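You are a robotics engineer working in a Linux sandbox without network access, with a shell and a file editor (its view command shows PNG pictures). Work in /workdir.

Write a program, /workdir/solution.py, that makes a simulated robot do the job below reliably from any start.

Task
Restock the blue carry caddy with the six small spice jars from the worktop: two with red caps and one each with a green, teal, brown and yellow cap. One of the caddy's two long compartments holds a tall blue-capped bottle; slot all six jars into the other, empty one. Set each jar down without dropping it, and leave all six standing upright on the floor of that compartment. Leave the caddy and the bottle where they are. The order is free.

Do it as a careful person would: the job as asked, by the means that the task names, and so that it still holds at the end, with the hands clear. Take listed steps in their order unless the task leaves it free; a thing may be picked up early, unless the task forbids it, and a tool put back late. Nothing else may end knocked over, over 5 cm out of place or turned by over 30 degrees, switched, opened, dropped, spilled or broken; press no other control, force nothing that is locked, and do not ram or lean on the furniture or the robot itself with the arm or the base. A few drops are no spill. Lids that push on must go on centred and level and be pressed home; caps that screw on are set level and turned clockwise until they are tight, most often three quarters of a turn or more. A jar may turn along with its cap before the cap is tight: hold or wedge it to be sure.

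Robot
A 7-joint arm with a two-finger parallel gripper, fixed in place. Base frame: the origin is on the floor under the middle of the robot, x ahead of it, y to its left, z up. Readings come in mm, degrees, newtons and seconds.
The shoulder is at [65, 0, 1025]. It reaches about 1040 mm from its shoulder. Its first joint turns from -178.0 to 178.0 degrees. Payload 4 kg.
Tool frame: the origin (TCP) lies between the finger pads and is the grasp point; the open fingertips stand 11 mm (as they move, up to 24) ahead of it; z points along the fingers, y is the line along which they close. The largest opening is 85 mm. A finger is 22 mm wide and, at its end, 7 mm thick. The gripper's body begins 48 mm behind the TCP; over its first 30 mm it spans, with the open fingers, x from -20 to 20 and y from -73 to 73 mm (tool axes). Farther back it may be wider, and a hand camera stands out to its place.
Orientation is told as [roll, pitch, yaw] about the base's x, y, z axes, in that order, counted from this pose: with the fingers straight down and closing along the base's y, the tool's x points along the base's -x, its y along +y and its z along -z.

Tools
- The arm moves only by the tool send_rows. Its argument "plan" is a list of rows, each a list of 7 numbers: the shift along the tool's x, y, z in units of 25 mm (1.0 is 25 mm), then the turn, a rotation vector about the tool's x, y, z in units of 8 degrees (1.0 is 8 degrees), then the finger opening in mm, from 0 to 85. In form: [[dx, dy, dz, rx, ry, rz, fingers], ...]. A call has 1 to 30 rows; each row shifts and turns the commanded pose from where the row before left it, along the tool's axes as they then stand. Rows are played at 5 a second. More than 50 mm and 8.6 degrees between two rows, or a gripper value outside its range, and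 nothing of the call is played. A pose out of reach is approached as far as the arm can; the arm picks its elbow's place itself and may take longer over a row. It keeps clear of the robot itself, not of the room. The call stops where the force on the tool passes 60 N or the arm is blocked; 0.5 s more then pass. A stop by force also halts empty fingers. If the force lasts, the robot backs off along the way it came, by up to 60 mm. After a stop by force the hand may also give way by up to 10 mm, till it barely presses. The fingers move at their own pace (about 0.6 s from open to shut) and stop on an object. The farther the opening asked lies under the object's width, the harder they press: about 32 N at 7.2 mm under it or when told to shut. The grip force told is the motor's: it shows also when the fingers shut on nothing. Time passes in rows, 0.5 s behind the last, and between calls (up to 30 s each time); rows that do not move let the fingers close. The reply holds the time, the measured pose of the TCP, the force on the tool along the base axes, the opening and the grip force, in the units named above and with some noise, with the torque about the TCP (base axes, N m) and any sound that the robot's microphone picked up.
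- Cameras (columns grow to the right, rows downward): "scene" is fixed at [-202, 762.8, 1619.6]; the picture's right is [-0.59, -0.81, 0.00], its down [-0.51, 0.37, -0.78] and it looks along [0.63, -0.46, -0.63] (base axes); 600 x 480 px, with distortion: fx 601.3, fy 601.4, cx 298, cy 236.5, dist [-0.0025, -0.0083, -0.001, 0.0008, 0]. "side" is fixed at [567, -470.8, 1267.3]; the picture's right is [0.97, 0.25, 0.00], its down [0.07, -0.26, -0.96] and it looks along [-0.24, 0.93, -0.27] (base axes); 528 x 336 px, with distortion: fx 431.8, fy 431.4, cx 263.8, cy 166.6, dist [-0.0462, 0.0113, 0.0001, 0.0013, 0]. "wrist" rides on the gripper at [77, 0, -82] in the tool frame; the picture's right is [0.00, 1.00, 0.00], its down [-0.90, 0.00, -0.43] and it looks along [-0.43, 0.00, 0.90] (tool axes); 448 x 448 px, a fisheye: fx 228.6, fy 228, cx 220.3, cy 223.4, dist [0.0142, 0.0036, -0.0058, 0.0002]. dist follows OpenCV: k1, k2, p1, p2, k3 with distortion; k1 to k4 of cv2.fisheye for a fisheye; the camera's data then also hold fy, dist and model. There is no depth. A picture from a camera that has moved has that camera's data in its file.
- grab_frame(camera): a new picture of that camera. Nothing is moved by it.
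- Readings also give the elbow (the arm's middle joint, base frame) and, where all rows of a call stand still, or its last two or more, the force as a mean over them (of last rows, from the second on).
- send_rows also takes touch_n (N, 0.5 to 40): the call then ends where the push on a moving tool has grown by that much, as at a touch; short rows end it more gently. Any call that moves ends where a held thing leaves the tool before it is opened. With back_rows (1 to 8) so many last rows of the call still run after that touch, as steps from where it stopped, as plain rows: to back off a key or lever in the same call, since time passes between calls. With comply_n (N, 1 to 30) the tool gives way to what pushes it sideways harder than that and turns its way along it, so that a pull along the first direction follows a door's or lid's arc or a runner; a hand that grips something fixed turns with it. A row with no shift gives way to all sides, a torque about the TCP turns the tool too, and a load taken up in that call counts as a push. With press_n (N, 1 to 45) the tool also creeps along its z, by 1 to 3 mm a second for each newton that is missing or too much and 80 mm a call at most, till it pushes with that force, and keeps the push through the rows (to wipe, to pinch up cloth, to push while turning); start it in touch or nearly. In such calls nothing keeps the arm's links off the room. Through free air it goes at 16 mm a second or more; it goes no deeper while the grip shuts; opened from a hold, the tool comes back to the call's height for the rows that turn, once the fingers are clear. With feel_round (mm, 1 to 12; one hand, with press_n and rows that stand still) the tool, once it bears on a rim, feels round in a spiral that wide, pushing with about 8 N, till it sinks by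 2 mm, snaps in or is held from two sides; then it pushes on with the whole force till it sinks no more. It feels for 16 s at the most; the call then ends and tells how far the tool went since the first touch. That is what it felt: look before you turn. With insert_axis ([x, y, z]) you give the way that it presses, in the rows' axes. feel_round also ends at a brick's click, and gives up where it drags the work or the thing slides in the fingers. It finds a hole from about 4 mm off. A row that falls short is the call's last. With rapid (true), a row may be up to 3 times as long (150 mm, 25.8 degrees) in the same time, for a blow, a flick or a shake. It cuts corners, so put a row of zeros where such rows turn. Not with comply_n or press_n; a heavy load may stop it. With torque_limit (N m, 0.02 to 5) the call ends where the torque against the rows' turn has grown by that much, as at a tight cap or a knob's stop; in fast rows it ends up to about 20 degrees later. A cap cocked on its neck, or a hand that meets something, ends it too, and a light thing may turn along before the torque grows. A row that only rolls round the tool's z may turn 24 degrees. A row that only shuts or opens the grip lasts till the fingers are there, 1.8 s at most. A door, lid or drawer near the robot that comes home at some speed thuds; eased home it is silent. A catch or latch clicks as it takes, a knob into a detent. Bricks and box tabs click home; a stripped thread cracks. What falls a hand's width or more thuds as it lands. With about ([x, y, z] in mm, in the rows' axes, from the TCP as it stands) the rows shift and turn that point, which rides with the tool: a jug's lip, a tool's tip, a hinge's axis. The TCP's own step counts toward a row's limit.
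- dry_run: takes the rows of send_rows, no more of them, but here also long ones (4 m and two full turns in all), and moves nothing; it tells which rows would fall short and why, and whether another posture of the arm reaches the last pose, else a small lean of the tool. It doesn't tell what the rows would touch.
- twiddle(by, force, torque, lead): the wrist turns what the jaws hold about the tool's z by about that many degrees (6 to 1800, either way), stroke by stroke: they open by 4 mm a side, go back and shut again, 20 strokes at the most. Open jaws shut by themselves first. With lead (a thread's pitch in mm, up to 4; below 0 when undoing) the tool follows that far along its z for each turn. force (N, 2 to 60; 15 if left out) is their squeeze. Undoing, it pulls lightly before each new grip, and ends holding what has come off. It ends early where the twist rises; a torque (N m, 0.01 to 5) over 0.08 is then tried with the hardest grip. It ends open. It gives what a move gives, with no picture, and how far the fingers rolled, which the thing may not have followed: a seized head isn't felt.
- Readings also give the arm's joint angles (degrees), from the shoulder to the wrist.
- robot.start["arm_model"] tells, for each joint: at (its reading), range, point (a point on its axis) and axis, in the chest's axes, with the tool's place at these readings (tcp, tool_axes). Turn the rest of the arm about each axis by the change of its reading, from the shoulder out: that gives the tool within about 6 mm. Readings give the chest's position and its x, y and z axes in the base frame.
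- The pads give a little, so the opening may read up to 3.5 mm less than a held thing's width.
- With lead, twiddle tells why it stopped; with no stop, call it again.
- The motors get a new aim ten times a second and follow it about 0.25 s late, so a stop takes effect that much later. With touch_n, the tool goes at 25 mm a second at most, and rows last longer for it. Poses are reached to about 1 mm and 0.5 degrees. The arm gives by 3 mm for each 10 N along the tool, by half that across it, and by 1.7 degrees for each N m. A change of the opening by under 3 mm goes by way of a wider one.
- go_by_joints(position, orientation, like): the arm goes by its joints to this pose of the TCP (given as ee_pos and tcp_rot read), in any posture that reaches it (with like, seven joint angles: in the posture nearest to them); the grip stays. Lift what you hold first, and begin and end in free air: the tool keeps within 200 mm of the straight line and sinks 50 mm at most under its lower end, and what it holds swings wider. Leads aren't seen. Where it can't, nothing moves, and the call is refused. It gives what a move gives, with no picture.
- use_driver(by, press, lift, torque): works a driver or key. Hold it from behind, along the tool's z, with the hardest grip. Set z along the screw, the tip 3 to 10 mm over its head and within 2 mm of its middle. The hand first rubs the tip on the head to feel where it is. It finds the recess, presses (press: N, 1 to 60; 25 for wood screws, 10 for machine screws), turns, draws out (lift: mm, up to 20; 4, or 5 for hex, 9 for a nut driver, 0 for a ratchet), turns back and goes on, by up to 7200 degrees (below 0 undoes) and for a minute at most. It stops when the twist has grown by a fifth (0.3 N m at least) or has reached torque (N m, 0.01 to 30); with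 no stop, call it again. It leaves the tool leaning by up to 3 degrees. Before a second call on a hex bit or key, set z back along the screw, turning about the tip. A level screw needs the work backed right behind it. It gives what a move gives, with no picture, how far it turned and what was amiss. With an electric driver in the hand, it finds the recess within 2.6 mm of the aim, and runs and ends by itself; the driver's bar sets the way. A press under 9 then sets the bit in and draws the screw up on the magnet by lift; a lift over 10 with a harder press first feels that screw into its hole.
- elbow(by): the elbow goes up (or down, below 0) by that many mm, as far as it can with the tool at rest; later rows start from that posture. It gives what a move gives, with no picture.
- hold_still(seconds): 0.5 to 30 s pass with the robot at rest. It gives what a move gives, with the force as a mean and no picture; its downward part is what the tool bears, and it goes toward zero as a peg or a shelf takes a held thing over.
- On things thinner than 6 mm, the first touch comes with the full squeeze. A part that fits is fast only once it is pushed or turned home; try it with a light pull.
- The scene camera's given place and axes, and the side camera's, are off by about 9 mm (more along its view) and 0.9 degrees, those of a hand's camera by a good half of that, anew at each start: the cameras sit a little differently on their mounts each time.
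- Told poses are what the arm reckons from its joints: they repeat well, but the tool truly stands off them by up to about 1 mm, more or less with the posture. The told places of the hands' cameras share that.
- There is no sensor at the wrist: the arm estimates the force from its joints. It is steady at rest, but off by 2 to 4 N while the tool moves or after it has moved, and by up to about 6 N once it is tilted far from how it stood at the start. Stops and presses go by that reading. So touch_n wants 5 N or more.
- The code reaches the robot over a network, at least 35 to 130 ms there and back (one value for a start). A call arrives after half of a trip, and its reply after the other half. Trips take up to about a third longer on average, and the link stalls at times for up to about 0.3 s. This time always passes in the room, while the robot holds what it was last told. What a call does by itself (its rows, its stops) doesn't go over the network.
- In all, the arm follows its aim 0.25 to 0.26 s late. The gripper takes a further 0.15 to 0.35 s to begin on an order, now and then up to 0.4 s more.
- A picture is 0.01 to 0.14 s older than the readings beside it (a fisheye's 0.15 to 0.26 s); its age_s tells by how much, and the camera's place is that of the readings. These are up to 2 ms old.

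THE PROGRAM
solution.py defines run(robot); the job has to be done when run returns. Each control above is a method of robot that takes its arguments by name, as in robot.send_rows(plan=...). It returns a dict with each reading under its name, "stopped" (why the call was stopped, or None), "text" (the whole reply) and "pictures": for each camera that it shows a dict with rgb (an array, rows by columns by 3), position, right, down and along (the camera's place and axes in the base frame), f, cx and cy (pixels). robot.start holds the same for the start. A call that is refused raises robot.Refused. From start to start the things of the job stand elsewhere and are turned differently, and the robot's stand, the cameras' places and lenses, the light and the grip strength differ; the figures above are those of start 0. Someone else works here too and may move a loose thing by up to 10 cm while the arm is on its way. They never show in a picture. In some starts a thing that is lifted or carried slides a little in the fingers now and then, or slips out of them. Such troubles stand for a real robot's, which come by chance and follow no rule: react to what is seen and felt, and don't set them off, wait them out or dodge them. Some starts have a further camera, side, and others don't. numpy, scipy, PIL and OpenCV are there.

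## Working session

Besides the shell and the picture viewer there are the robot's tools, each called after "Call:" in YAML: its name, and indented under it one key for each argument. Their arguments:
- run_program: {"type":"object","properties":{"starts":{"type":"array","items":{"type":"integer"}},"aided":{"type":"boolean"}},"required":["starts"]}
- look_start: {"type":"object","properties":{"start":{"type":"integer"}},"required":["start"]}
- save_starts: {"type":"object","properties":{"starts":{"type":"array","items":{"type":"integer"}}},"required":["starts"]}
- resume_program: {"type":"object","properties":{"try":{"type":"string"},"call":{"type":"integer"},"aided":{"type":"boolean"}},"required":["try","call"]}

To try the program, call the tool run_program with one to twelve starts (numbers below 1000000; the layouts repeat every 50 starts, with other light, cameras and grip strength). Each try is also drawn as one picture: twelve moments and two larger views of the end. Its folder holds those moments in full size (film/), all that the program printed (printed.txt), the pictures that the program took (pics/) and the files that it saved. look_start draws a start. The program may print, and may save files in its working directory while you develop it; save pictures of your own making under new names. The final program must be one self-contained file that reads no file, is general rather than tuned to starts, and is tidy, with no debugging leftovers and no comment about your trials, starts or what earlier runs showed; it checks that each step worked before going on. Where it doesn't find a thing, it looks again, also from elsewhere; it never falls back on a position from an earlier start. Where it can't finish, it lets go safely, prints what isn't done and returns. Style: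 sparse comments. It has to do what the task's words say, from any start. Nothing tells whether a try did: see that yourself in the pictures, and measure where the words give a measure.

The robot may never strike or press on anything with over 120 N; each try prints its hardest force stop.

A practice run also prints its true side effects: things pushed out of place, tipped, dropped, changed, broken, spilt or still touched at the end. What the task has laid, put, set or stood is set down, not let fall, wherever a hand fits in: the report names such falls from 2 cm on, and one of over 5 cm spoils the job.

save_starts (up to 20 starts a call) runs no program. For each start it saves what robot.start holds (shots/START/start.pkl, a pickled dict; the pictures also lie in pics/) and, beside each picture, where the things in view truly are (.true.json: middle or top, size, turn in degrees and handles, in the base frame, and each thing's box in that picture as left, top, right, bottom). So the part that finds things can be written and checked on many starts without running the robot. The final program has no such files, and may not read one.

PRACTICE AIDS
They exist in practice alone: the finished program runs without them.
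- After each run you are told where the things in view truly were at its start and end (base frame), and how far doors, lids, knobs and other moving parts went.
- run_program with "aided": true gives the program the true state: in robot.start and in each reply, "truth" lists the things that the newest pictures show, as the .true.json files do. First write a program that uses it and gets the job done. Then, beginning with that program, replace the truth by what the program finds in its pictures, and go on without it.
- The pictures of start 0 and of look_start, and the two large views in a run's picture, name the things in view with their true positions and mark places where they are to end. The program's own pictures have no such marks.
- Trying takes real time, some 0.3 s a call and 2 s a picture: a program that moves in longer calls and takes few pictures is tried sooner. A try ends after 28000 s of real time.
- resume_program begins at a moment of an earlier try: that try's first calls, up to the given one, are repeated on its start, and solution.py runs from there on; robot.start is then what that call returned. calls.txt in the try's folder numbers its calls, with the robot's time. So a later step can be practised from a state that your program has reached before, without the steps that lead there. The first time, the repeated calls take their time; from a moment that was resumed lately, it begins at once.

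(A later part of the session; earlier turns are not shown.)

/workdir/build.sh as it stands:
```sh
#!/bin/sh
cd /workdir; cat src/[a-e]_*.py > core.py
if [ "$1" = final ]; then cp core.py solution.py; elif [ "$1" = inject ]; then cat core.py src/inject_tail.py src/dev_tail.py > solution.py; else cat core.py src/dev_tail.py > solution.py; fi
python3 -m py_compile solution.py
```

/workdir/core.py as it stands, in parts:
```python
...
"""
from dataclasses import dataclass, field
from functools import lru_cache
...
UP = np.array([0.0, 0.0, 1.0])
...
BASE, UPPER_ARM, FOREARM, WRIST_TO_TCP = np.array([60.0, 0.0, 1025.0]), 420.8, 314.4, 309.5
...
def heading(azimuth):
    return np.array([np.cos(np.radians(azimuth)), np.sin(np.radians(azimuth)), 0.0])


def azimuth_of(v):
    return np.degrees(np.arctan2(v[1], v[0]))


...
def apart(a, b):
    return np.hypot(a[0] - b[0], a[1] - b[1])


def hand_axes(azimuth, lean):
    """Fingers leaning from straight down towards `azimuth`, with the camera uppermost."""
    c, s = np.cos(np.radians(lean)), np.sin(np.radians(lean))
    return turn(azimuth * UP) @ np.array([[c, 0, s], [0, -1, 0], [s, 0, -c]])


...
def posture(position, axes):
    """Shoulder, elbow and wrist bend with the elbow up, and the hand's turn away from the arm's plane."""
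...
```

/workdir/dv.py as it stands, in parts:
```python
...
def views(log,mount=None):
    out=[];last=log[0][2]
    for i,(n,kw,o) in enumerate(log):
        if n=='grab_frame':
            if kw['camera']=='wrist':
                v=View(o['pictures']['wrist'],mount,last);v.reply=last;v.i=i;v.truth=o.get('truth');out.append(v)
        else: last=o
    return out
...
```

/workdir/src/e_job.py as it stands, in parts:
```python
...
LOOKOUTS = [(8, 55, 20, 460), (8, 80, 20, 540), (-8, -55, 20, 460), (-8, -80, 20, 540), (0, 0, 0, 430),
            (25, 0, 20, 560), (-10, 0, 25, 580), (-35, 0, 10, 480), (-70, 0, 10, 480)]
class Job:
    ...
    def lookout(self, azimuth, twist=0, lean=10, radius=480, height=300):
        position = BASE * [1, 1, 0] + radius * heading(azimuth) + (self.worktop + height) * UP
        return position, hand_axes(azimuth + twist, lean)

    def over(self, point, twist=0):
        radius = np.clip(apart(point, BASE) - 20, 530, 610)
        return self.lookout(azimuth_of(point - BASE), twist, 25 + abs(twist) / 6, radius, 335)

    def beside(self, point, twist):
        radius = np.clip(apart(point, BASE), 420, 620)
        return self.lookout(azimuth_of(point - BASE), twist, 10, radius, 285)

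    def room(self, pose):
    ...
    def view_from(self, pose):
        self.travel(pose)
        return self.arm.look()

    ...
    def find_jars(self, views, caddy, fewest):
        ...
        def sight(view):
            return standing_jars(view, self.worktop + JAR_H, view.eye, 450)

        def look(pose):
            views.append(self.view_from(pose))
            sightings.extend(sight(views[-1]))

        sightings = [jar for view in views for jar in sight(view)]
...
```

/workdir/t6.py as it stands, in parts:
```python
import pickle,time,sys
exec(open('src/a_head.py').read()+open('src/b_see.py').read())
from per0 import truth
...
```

```bash
cd /workdir; python3 - <<'E'
import re
s=open('src/e_job.py').read()
s=s.replace('''        position = BASE * [1, 1, 0] + radius * heading(azimuth) + (self.worktop + height) * UP
        return position, hand_axes(azimuth + twist, lean)
''','''        """A pose to look down from, drawn in until the arm reaches it with a bent elbow."""
        position = BASE * [1, 1, 0] + radius * heading(azimuth) + (self.worktop + height) * UP
        axes = hand_axes(azimuth + twist, lean)
        while posture(position, axes)[1] < 28:
            position -= 5 * heading(azimuth)
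        return position, axes
''')
s=s.replace('''        radius = np.clip(apart(point, BASE), 420, 620)
        return self.lookout(azimuth_of(point - BASE), twist, 10, radius, 285)
''','''        radius = np.clip(apart(point, BASE), 420, 680)
        return self.lookout(azimuth_of(point - BASE), twist, np.interp(radius, (540, 680), (10, 30)), radius, 285)
''')
s=s.replace('''            views.append(self.view_from(pose))
            sightings.extend(sight(views[-1]))
''','''            with suppress(FellShort):
                views.append(self.view_from(pose))
                sightings.extend(sight(views[-1]))
''')
open('src/e_job.py','w').write(s)
s=open('src/a_head.py').read()
s=s.replace("from dataclasses import","from contextlib import suppress\nfrom dataclasses import")
open('src/a_head.py','w').write(s)
E
./build.sh inject; python3 - <<'E'
import sys; sys.path.insert(0,'/workdir')
from core import *
class R: start={}
j=Job(R)
for w in (890,910,930):
  j.worktop=w
  for r in (300,420,540,580,620,680,800):
    p=BASE+r*heading(40)
    out=[]
    for pose in (j.beside(p,60),j.over(p,70),j.over(p,35),j.over(p,0)):
        out.append((round(apart(pose[0],BASE)),np.round(posture(*pose)).astype(int).tolist()))
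    print(w,r,out)
  print([ (round(apart(j.lookout(40+o,t,l,r,290)[0],BASE)),np.round(posture(*j.lookout(40+o,t,l,r,290))).astype(int).tolist()) for o,t,l,r in LOOKOUTS])
E
cat src/b_see.py
```

```text
890 300 [(420, [12, 71, 94, 67]), (530, [27, 49, 101, 90]), (530, [14, 66, 80, 48]), (530, [13, 64, 78, 0])]
890 420 [(420, [12, 71, 94, 67]), (530, [27, 49, 101, 90]), (530, [14, 66, 80, 48]), (530, [13, 64, 78, 0])]
890 540 [(540, [31, 42, 103, 65]), (530, [27, 49, 101, 90]), (530, [14, 66, 80, 48]), (530, [13, 64, 78, 0])]
890 580 [(580, [36, 34, 103, 68]), (560, [32, 40, 103, 89]), (560, [18, 60, 81, 47]), (560, [17, 58, 79, 0])]
890 620 [(610, [40, 29, 103, 70]), (590, [39, 28, 107, 88]), (600, [25, 50, 83, 46]), (600, [24, 49, 83, 0])]
890 680 [(640, [42, 28, 99, 73]), (590, [39, 28, 107, 88]), (610, [26, 47, 84, 46]), (610, [26, 46, 84, 0])]
890 800 [(640, [42, 28, 99, 73]), (590, [39, 28, 107, 88]), (610, [26, 47, 84, 46]), (610, [26, 46, 84, 0])]
[(460, [13, 70, 89, 67]), (540, [33, 39, 107, 91]), (460, [13, 70, 89, -67]), (540, [33, 39, 107, -91]), (430, [17, 62, 101, 0]), (560, [20, 61, 79, 0]), (580, [19, 64, 72, 0]), (480, [16, 64, 90, 0]), (480, [16, 64, 90, 0])]
910 300 [(420, [12, 66, 98, 67]), (530, [28, 44, 105, 90]), (530, [15, 61, 83, 48]), (530, [14, 60, 82, 0])]
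910 420 [(420, [12, 66, 98, 67]), (530, [28, 44, 105, 90]), (530, [15, 61, 83, 48]), (530, [14, 60, 82, 0])]
910 540 [(540, [32, 36, 108, 65]), (530, [28, 44, 105, 90]), (530, [15, 61, 83, 48]), (530, [14, 60, 82, 0])]
910 580 [(575, [37, 29, 108, 68]), (560, [34, 34, 107, 89]), (560, [19, 55, 85, 47]), (560, [18, 53, 84, 0])]
910 620 [(595, [38, 28, 105, 70]), (570, [36, 29, 109, 89]), (600, [26, 44, 88, 46]), (600, [25, 43, 87, 0])]
910 680 [(620, [39, 30, 100, 74]), (570, [36, 29, 109, 89]), (610, [28, 41, 89, 46]), (610, [27, 39, 89, 0])]
910 800 [(620, [39, 30, 100, 74]), (570, [36, 29, 109, 89]), (610, [28, 41, 89, 46]), (610, [27, 39, 89, 0])]
[(460, [14, 66, 92, 67]), (540, [35, 32, 112, 91]), (460, [14, 66, 92, -67]), (540, [35, 32, 112, -91]), (430, [18, 57, 105, 0]), (560, [21, 56, 83, 0]), (580, [19, 60, 76, 0]), (480, [17, 59, 94, 0]), (480, [17, 59, 94, 0])]
930 300 [(420, [13, 62, 101, 67]), (530, [30, 37, 108, 90]), (530, [15, 56, 87, 48]), (530, [15, 54, 86, 0])]
930 420 [(420, [13, 62, 101, 67]), (530, [30, 37, 108, 90]), (530, [15, 56, 87, 48]), (530, [15, 54, 86, 0])]
930 540 [(535, [33, 30, 112, 65]), (530, [30, 37, 108, 90]), (530, [15, 56, 87, 48]), (530, [15, 54, 86, 0])]
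930 580 [(555, [34, 29, 110, 68]), (550, [34, 30, 111, 90]), (560, [20, 49, 89, 47]), (560, [19, 47, 88, 0])]
930 620 [(575, [35, 29, 107, 71]), (550, [34, 30, 111, 90]), (600, [27, 38, 92, 46]), (600, [27, 36, 93, 0])]
930 680 [(605, [37, 30, 102, 74]), (550, [34, 30, 111, 90]), (610, [29, 34, 93, 46]), (610, [29, 32, 94, 0])]
930 800 [(605, [37, 30, 102, 74]), (550, [34, 30, 111, 90]), (610, [29, 34, 93, 46]), (610, [29, 32, 94, 0])]
[(460, [14, 61, 96, 67]), (530, [35, 28, 115, 92]), (460, [14, 61, 96, -67]), (530, [35, 28, 115, -92]), (430, [19, 52, 110, 0]), (560, [22, 51, 87, 0]), (580, [20, 55, 80, 0]), (480, [18, 54, 98, 0]), (480, [18, 54, 98, 0])]
# ---------------------------------------------------------------- seeing

class View:
    """A picture with its geometry. `mount` holds the camera's shift and turn off its told place."""

    def __init__(self, picture, mount=None, reply=None):
        self.picture = picture
        self.mount = np.zeros(6) if mount is None else mount
        rgb = picture["rgb"].astype(np.float32)
        self.free = np.zeros(rgb.shape[:2], np.uint8)
        self.free[3:-3, 3:-3] = 1
        if picture["model"] == "fisheye":
            rows, cols = np.indices(self.free.shape)
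            self.free[np.hypot(cols - picture["cx"], rows - picture["cy"]) > 1.04 * picture["f"]] = 0
        if reply is not None:
            self.mask_hand(reply)
        rgb /= self.white(rgb[self.free > 0][::7])
        self.light = rgb.mean(2)
        self.chroma = rgb[..., 0] - (rgb[..., 1] + rgb[..., 2]) / 2 + 0.866j * (rgb[..., 1] - rgb[..., 2])
        self.masks = {}

    @staticmethod
    def white(pixels):
        white = np.ones(3, np.float32)
        pixels = pixels[(pixels.max(1) < 250) & (pixels.min(1) > 50)]
        for spread in (0.5, 0.25, 0.15):
            balanced = pixels / white
            grey = pixels[np.ptp(balanced, axis=1) < spread * balanced.max(1)]
            if len(grey) > 50:
                white = np.median(grey / grey.mean(1, keepdims=True), 0)
        return white

    def mask_hand(self, reply):
        position, axes = tool_pose(reply)
        hand = np.zeros_like(self.free)
        for part in hand_parts(round(reply["opening"]))[:7]:
            pixels = self.project(position + part @ axes.T)
            cv2.fillConvexPoly(hand, cv2.convexHull(np.round(pixels).astype(np.int32)), 1)
        size = 9 if self.mount.any() else 25
        self.free[cv2.dilate(hand, np.ones((size, size), np.uint8)) > 0] = 0

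    def frame(self):
        axes = np.array([self.picture[k] for k in ("right", "down", "along")], float)
        return self.picture["position"] + self.mount[:3] @ axes, turn(self.mount[3:]).T @ axes

    @property
    def eye(self):
        return self.frame()[0]

    def project(self, points):
        eye, axes = self.frame()
        x, y, z = np.moveaxis((points - eye) @ axes.T, -1, 0)
        p, k = self.picture, self.picture["dist"]
        if p["model"] == "fisheye":
            r = np.hypot(x, y) + 1e-9
            t = np.minimum(np.arctan2(r, z), 1.6)
            scale = t * (1 + k[0] * t**2 + k[1] * t**4 + k[2] * t**6 + k[3] * t**8) / r
            x, y = x * scale, y * scale
        else:
            x, y = (np.clip(c / np.maximum(z, 1e-3), -1.5, 1.5) for c in (x, y))
            r2 = x * x + y * y
            scale = 1 + r2 * (k[0] + r2 * (k[1] + r2 * k[4]))
            x, y = (x * scale + 2 * k[2] * x * y + k[3] * (r2 + 2 * x * x),
                    y * scale + 2 * k[3] * x * y + k[2] * (r2 + 2 * y * y))
        return np.stack([p["f"] * x + p["cx"], p["fy"] * y + p["cy"]], -1)

    def sees(self, pixels):
        return sample(self.free, pixels, order=0) > 0

    def colour(self, name):
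        if name not in self.masks:
            hue, tolerance, least = COLOURS[name]
            c = cv2.blur(self.chroma.real, (3, 3)) + 1j * cv2.blur(self.chroma.imag, (3, 3))
            off = np.abs(wrap(np.degrees(np.angle(c)) - hue))
            self.masks[name] = ((off < tolerance) & (np.abs(c) > np.maximum(least, 0.16 * self.light))
                                ).astype(np.float32)
        return self.masks[name]

    def edges(self, colour, points, tangents, outward, reach):
        """Where `colour` ends near each outline point: pixels, image normals, (visible, found)."""
        pixels = self.project(points)
        along = self.project(points + 0.1 * tangents) - pixels
        normals = unit(np.stack([along[:, 1], -along[:, 0]], 1) + 1e-12)
        normals *= np.where(((self.project(points + 0.1 * outward) - pixels) * normals).sum(1) < 0, -1, 1)[:, None]
        steps = np.arange(-reach - 2, reach + 2.01, 0.25)
        line = pixels[:, None] + normals[:, None] * steps[:, None]
        c = sample(self.chroma, line) * np.exp(-1j * np.radians(COLOURS[colour][0]))
        likeness = np.maximum(c.real - 1.7 * np.abs(c.imag), 0)
        drop, steps = likeness[:, :-8] - likeness[:, 8:], steps[4:-4]
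        near = np.abs(steps - steps[drop.argmax(1)][:, None]) < 2
        change = np.abs(c[:, :-8] - c[:, 8:]) * near
        weight = np.maximum(change - 0.6 * change.max(1, keepdims=True), 0) + 1e-9
        shift = (weight * steps).sum(1) / weight.sum(1)
        visible = self.sees(pixels) & self.sees(pixels + 2 * normals) & self.sees(pixels - 2 * normals)
        found = visible & (drop.max(1) > 0.35 * COLOURS[colour][2])
        return pixels + normals * shift[:, None], normals, visible, found


def sample(image, pixels, order=1):
    return map_coordinates(image, [pixels[..., 1], pixels[..., 0]], order=order)


def ring(axis, count):
    first = unit(np.cross(axis, [0.0, 0.0, 1.0] if abs(axis[2]) < 0.7 else [1.0, 0.0, 0.0]))
    angles = np.arange(count)[:, None] * 2 * np.pi / count
    return np.cos(angles) * first + np.sin(angles) * np.cross(axis, first)


def rounded_outline(size, step=10):
    """Points and outward normals of a rounded rectangle."""
    a, b, r = size
    corners = np.array([[a - r, b - r, 0], [r - a, b - r, 0], [r - a, r - b, 0], [a - r, r - b, 0]])
    points, normals = [], []
    for i, corner in enumerate(corners):
        following = corners[(i + 1) % 4]
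        side = np.linspace(corner, following, int(np.linalg.norm(following - corner) / step))
        for centre, angle in [(corner, t) for t in (18, 36, 54, 72)] + [(c, 90) for c in side]:
            normals.append(heading(90 * i + angle))
            points.append(centre + r * normals[-1])
    return np.array(points), np.array(normals)


@dataclass(eq=False)
class Jar:
    colour: str
    top: np.ndarray  # middle of the cap's top face
    axis: np.ndarray = field(default_factory=UP.copy)
    support: float = 0.0

    @property
    def origin(self):
        return self.top

    @property
    def standing(self):
        return self.axis[2] > 0.7

    def moved(self, shift, twist=(0.0, 0.0, 0.0)):
        return Jar(self.colour, self.top + shift, turn(twist) @ self.axis)

    def outline(self, eye):
        """Points of the cap's outline, where else each may show, their tangents and outward directions."""
        around = ring(self.axis, 48)
        side_shows = ((eye - self.top - CAP_R * around) * around).sum(1) > 0
        steepness = unit(eye - self.top) @ self.axis
        upper, lower = around[side_shows != (steepness > 0)], around[side_shows]
        flank = around[side_shows != np.roll(side_shows, 1)].repeat(0 if self.standing else 4, 0)
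        depths = np.resize([4, 7, 11, 14], len(flank))
        # the cap's edges are rounded, the upper one more so
        points = self.top + np.vstack([upper * (CAP_R - 1.0), lower * (CAP_R - 0.5) - CAP_H * self.axis,
                                       flank * CAP_R - np.outer(depths, self.axis)])
        others = points.copy()
        if steepness > 0.8:  # the side may be so dark that the colour ends at the top face
            others[len(upper):len(upper) + len(lower)] = self.top + lower * (CAP_R - 1.0)
        tangents = np.vstack([np.cross(self.axis, upper), np.cross(self.axis, lower), 0 * flank + self.axis])
        facing = 0.5 if steepness > 0 else 20.0
        return points, others, tangents, np.vstack([upper + facing * self.axis, lower - facing * self.axis, flank])

    def fill(self, view):
        """Share of the cap's outline that is filled with its colour."""
        points = self.outline(view.eye)[0]
        middle = self.top - CAP_H / 2 * self.axis
        pixels = view.project(np.vstack([middle + k * (points - middle) for k in (0.35, 0.65, 0.85)]))
        seen = view.sees(pixels)
        return sample(view.colour(self.colour), pixels)[seen].mean() if seen.any() else 0.0


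@dataclass(eq=False)
class Caddy:
    origin: np.ndarray
    axes: np.ndarray  # rows u, v, z
    support: float = 0.0
    colour = "blue"

    def local(self, points):
        return (points - self.origin) @ self.axes.T

    def world(self, points):
        return self.origin + np.asarray(points, float) @ self.axes

    def moved(self, shift, twist):
        return Caddy(self.origin + shift, self.axes @ turn(twist).T)

    def outline(self, eye):
        points, outward = rounded_outline(RIM)
        points += RIM_H * UP
        sight = self.local(eye) - points
        wall_hidden = (sight * (outward - 0.1 * UP)).sum(1) < 0
        share = -points[:, 1] / (sight[:, 1] + 1e-9)
        behind_handle = (share > 0) & (share < 1) & (points[:, 2] + share * sight[:, 2] < HANDLE_H + 10)
        shown = wall_hidden & ~behind_handle
        points, outward = points[shown], outward[shown] @ self.axes
        return self.world(points), self.world(points), np.cross(UP, outward), outward


class Outline:
    """The edge points found for one thing in one view."""

    def __init__(self, view, thing, reach):
        points, others, tangents, outward = thing.outline(view.eye)
        pixels, normals, visible, found = view.edges(thing.colour, points, tangents, outward, reach)
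        if (points != others).any():
            second = view.edges(thing.colour, others, tangents, outward, reach)[0]
            better = (np.linalg.norm(second - view.project(others), axis=1)
                      < np.linalg.norm(pixels - view.project(points), axis=1))[:, None]
            points, pixels = np.where(better, others, points), np.where(better, second, pixels)
        self.view, self.origin, self.visible = view, thing.origin, int(visible.sum())
        self.offsets, self.pixels, self.normals = points[found] - thing.origin, pixels[found], normals[found]

    def errors(self, shift=0.0, twist=(0.0, 0.0, 0.0)):
        points = self.origin + shift + self.offsets @ turn(twist).T
        return ((self.view.project(points) - self.pixels) * self.normals).sum(1)


def support(view, thing):
    """Share of the visible outline that lies on an edge of the thing's colour, and its count of points."""
    outline = Outline(view, thing, 2)
    return (np.abs(outline.errors()) < 1.1).sum() / max(outline.visible, 16), outline.visible


def fit(views, thing, shifts, twists=(), reaches=(6, 3, 2)):
    """Slide the thing along `shifts` and turn it about `twists` until its outline meets the edges."""
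    shifts, twists = np.reshape(shifts, (-1, 3)), np.reshape(twists, (-1, 3))
    n = len(shifts)
    for reach in reaches:
        outlines = [Outline(view, thing, reach) for view in views]

        def errors(x):
            return np.concatenate([o.errors(x[:n] @ shifts, x[n:] @ twists) for o in outlines] + [0.03 * x])

        x = least_squares(errors, np.zeros(n + len(twists)), loss="cauchy", f_scale=reach / 4, max_nfev=20).x
        thing = thing.moved(x[:n] @ shifts, x[n:] @ twists)
    thing.support = max(support(view, thing)[0] for view in views)
    return thing


LEVEL = np.eye(3)[:2]


def plan_grid(centre, half, step, height):
    xs = np.arange(-half, half + step / 2, step)
    x, y = np.meshgrid(centre[0] + xs, centre[1] + xs)
    return np.stack([x, y, np.full_like(x, height)], -1)


def disc(radius):
    xs = np.arange(-int(radius), int(radius) + 1)
    inside = (np.hypot(*np.meshgrid(xs, xs)) <= radius).astype(np.float32)
    return inside / inside.sum()


def colour_peaks(view, centre, half, height, colours):
    """Cap-sized patches of each colour in a level square."""
    step = 3.0
    grid = plan_grid(centre, half, step, height)
    pixels = view.project(grid)
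    seen = view.sees(pixels)
    for colour in colours:
        patch = sample(view.colour(colour), pixels) * seen
        score = cv2.filter2D(patch, -1, disc(17 / step)) - 0.5 * cv2.filter2D(patch, -1, disc(36 / step))
        for _ in range(6):
            row, col = np.unravel_index(score.argmax(), score.shape)
            if score[row, col] < 0.3:
                break
            yield colour, grid[row, col]
            cv2.circle(score, (int(col), int(row)), int(30 / step), 0, -1)


def standing_jars(view, height, centre, half, colours=CAPS):
    """Caps that show as level discs of the right size with their tops at `height`."""
    jars = []
    for colour, point in colour_peaks(view, centre, half, height - CAP_H / 2, colours):
        jar = fit([view], Jar(colour, point + CAP_H / 2 * UP), LEVEL)
        if jar.support > 0.55 and jar.fill(view) > 0.5 and all(apart(jar.top, j.top) > 25 for j in jars):
            jars.append(jar)
    return jars


def lying_jars(views, worktop, colours):
    """Caps on their sides that several views agree on, each with its worth."""
    peaks = [(view, *peak) for view in views for peak in colour_peaks(view, view.eye, 450, worktop + JAR_R, colours)]
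    groups = [[(view, p) for view, c, p in peaks if c == colour and apart(p, point) < 14] for _, colour, point in peaks]
    tried = []
    for (_, colour, _), group in sorted(zip(peaks, groups), key=lambda pair: -len(pair[1])):
        point = np.mean([p for _, p in group], 0)
        if len(group) > 1 and apart(point, BASE) < REACH and all(apart(point, p) > 25 for p in tried):
            tried.append(point)
            near = sorted((view for view, _ in group), key=lambda view: np.linalg.norm(view.eye - point))[:5]
            jars = [fit(near, Jar(colour, point + CAP_H / 2 * heading(yaw), heading(yaw)), LEVEL, UP)
                    for yaw in range(0, 360, 30)]
            worths = [sum(support(view, jar)[0] - 0.45 for view in near) / max(len(near), 3) for jar in jars]
            yield max(worths), jars[int(np.argmax(worths))]


def confirmed(view, jar):
    """Whether a close view shows a cap here, at the distance that its size calls for."""
    if jar.support < 0.55 or jar.fill(view) < 0.3:
        return False
    freed = fit([view], jar, np.eye(3), reaches=(3,))
    return np.linalg.norm(freed.top - jar.top) < 0.09 * np.linalg.norm(view.eye - jar.top)


def held_cap(view, jar, closing):
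    """Where a held jar's cap shows, or None. A slide straight down is the likeliest."""
    sideways, reaches = np.cross(closing, jar.axis), (12, 6, 3, 2)
    down = [fit([view], jar.moved(-d * jar.axis), [jar.axis, closing], reaches=reaches) for d in (0, 9, 18)]
    free = [fit([view], jar.moved(d * sideways - 5 * jar.axis), np.eye(3), reaches=reaches) for d in (-8, 0, 8)]
    best = max(down + free, key=lambda j: j.support + 0.1 * (j in down))
    return best if best.support > 0.4 and best.fill(view) > 0.15 else None


def agreed(views, sightings):
    """The standing jars that several views agree on, each with its worth."""
    for jar in sightings:
        same = [j for j in sightings if j.colour == jar.colour and apart(j.top, jar.top) < 22]
        if len(same) > 1:
            shown = sum(support(view, jar)[1] > 40 for view in views)
            yield (sum(j.support - 0.5 for j in same) / max(shown, len(same)),
                   Jar(jar.colour, np.mean([j.top for j in same], 0)))


def likeliest(candidates, least):
    """The best candidates within reach, no more of a colour than the job has."""
    jars = []
    for worth, jar in sorted(candidates, key=lambda pair: -pair[0]):
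        if (worth > least and apart(jar.top, BASE) < REACH and all(apart(jar.top, j.top) > 35 for j in jars)
                and sum(j.colour == jar.colour for j in jars) < CAPS[jar.colour]):
            jars.append(jar)
    return jars


def missing_colours(jars):
    return [colour for colour, count in CAPS.items() for _ in range(count - sum(j.colour == colour for j in jars))]


def rough_caddy(views, worktop):
    """The rim-sized rectangle that is most surely blue in all views, or None."""
    step = 8.0
    grid = plan_grid((0, 0), 1200, step, worktop + RIM_H)
    votes = np.zeros(grid.shape[:2], np.float32)
    for view in views:
        pixels = view.project(grid)
        votes += view.sees(pixels) * (1.5 * sample(view.colour("blue"), pixels) - 0.5) / len(views)
    patch = plan_grid((0, 0), 28 * step, step, 0)
    best = (0.2, None)
    for yaw in range(0, 180, 5):
        axes = turn(yaw * UP).T
        inside = (np.abs(patch @ axes.T)[..., :2] <= RIM[:2]).all(-1).astype(np.float32)
        score = cv2.filter2D(votes, -1, inside / inside.sum(), borderType=cv2.BORDER_CONSTANT)
        if score.max() > best[0]:
            best = score.max(), Caddy(grid.reshape(-1, 3)[score.argmax()] - RIM_H * UP, axes)
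    return best[1]


def face_empty_side(caddy, views):
    """Turn the caddy's frame so that v points away from the bottle, whose glass shows grey amid the blue."""
    spots = np.array([[u, v, z] for u in range(-120, 121, 8) for v in range(35, 90, 8) for z in (130, 170)])
    glass = []
    for side in (1, -1):
        points = caddy.world(spots * [1, side, 1])
        grey = []
        for view in views:
            pixels = view.project(points)
            sight = points - view.eye
            at_rim = caddy.local(view.eye + sight * ((caddy.origin[2] + RIM_H - view.eye[2]) / sight[:, 2])[:, None])
            valid = view.sees(pixels) & (outside(at_rim, RIM) < -15) & (at_rim[:, 1] * side > 0)
            grey.extend(1 - sample(view.colour("blue"), pixels)[valid])
        glass.append(np.sum(grey) / (len(grey) + 50))
    u, v, _ = caddy.axes
    v = v if glass[0] < glass[1] else -v
    return Caddy(caddy.origin, np.array([u if u @ (caddy.origin - BASE) > 0 else -u, v, UP]), caddy.support)


def calibrate(views, mount, jars, caddy):
    """Adjust the camera's mount, the worktop's height and all places together; returns jars and caddy."""
    things = jars + [caddy]
    for reach in (7, 4, 2):
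        outlines = [(i, Outline(view, thing, reach)) for view in views for i, thing in enumerate(things)]
        outlines = [(i, o) for i, o in outlines if len(o.pixels) > max(0.6 * o.visible, 20)]

        def motion(x, i):
            return np.array([x[8 + 2 * i], x[9 + 2 * i], x[6]]), x[7] * UP * (i == len(jars))

        def errors(x):
            mount[:] = x[:6]
            priors = x * np.r_[[0.15] * 3, [1.5] * 3, [0.01] * (len(x) - 6)]
            return np.concatenate([o.errors(*motion(x, i)) for i, o in outlines] + [priors])

        x = least_squares(errors, np.r_[mount, np.zeros(2 + 2 * len(things))],
                          loss="cauchy", f_scale=reach / 4, max_nfev=25).x
        mount[:] = x[:6]
        things = [thing.moved(*motion(x, i)) for i, thing in enumerate(things)]
    return things[:-1], things[-1]
```

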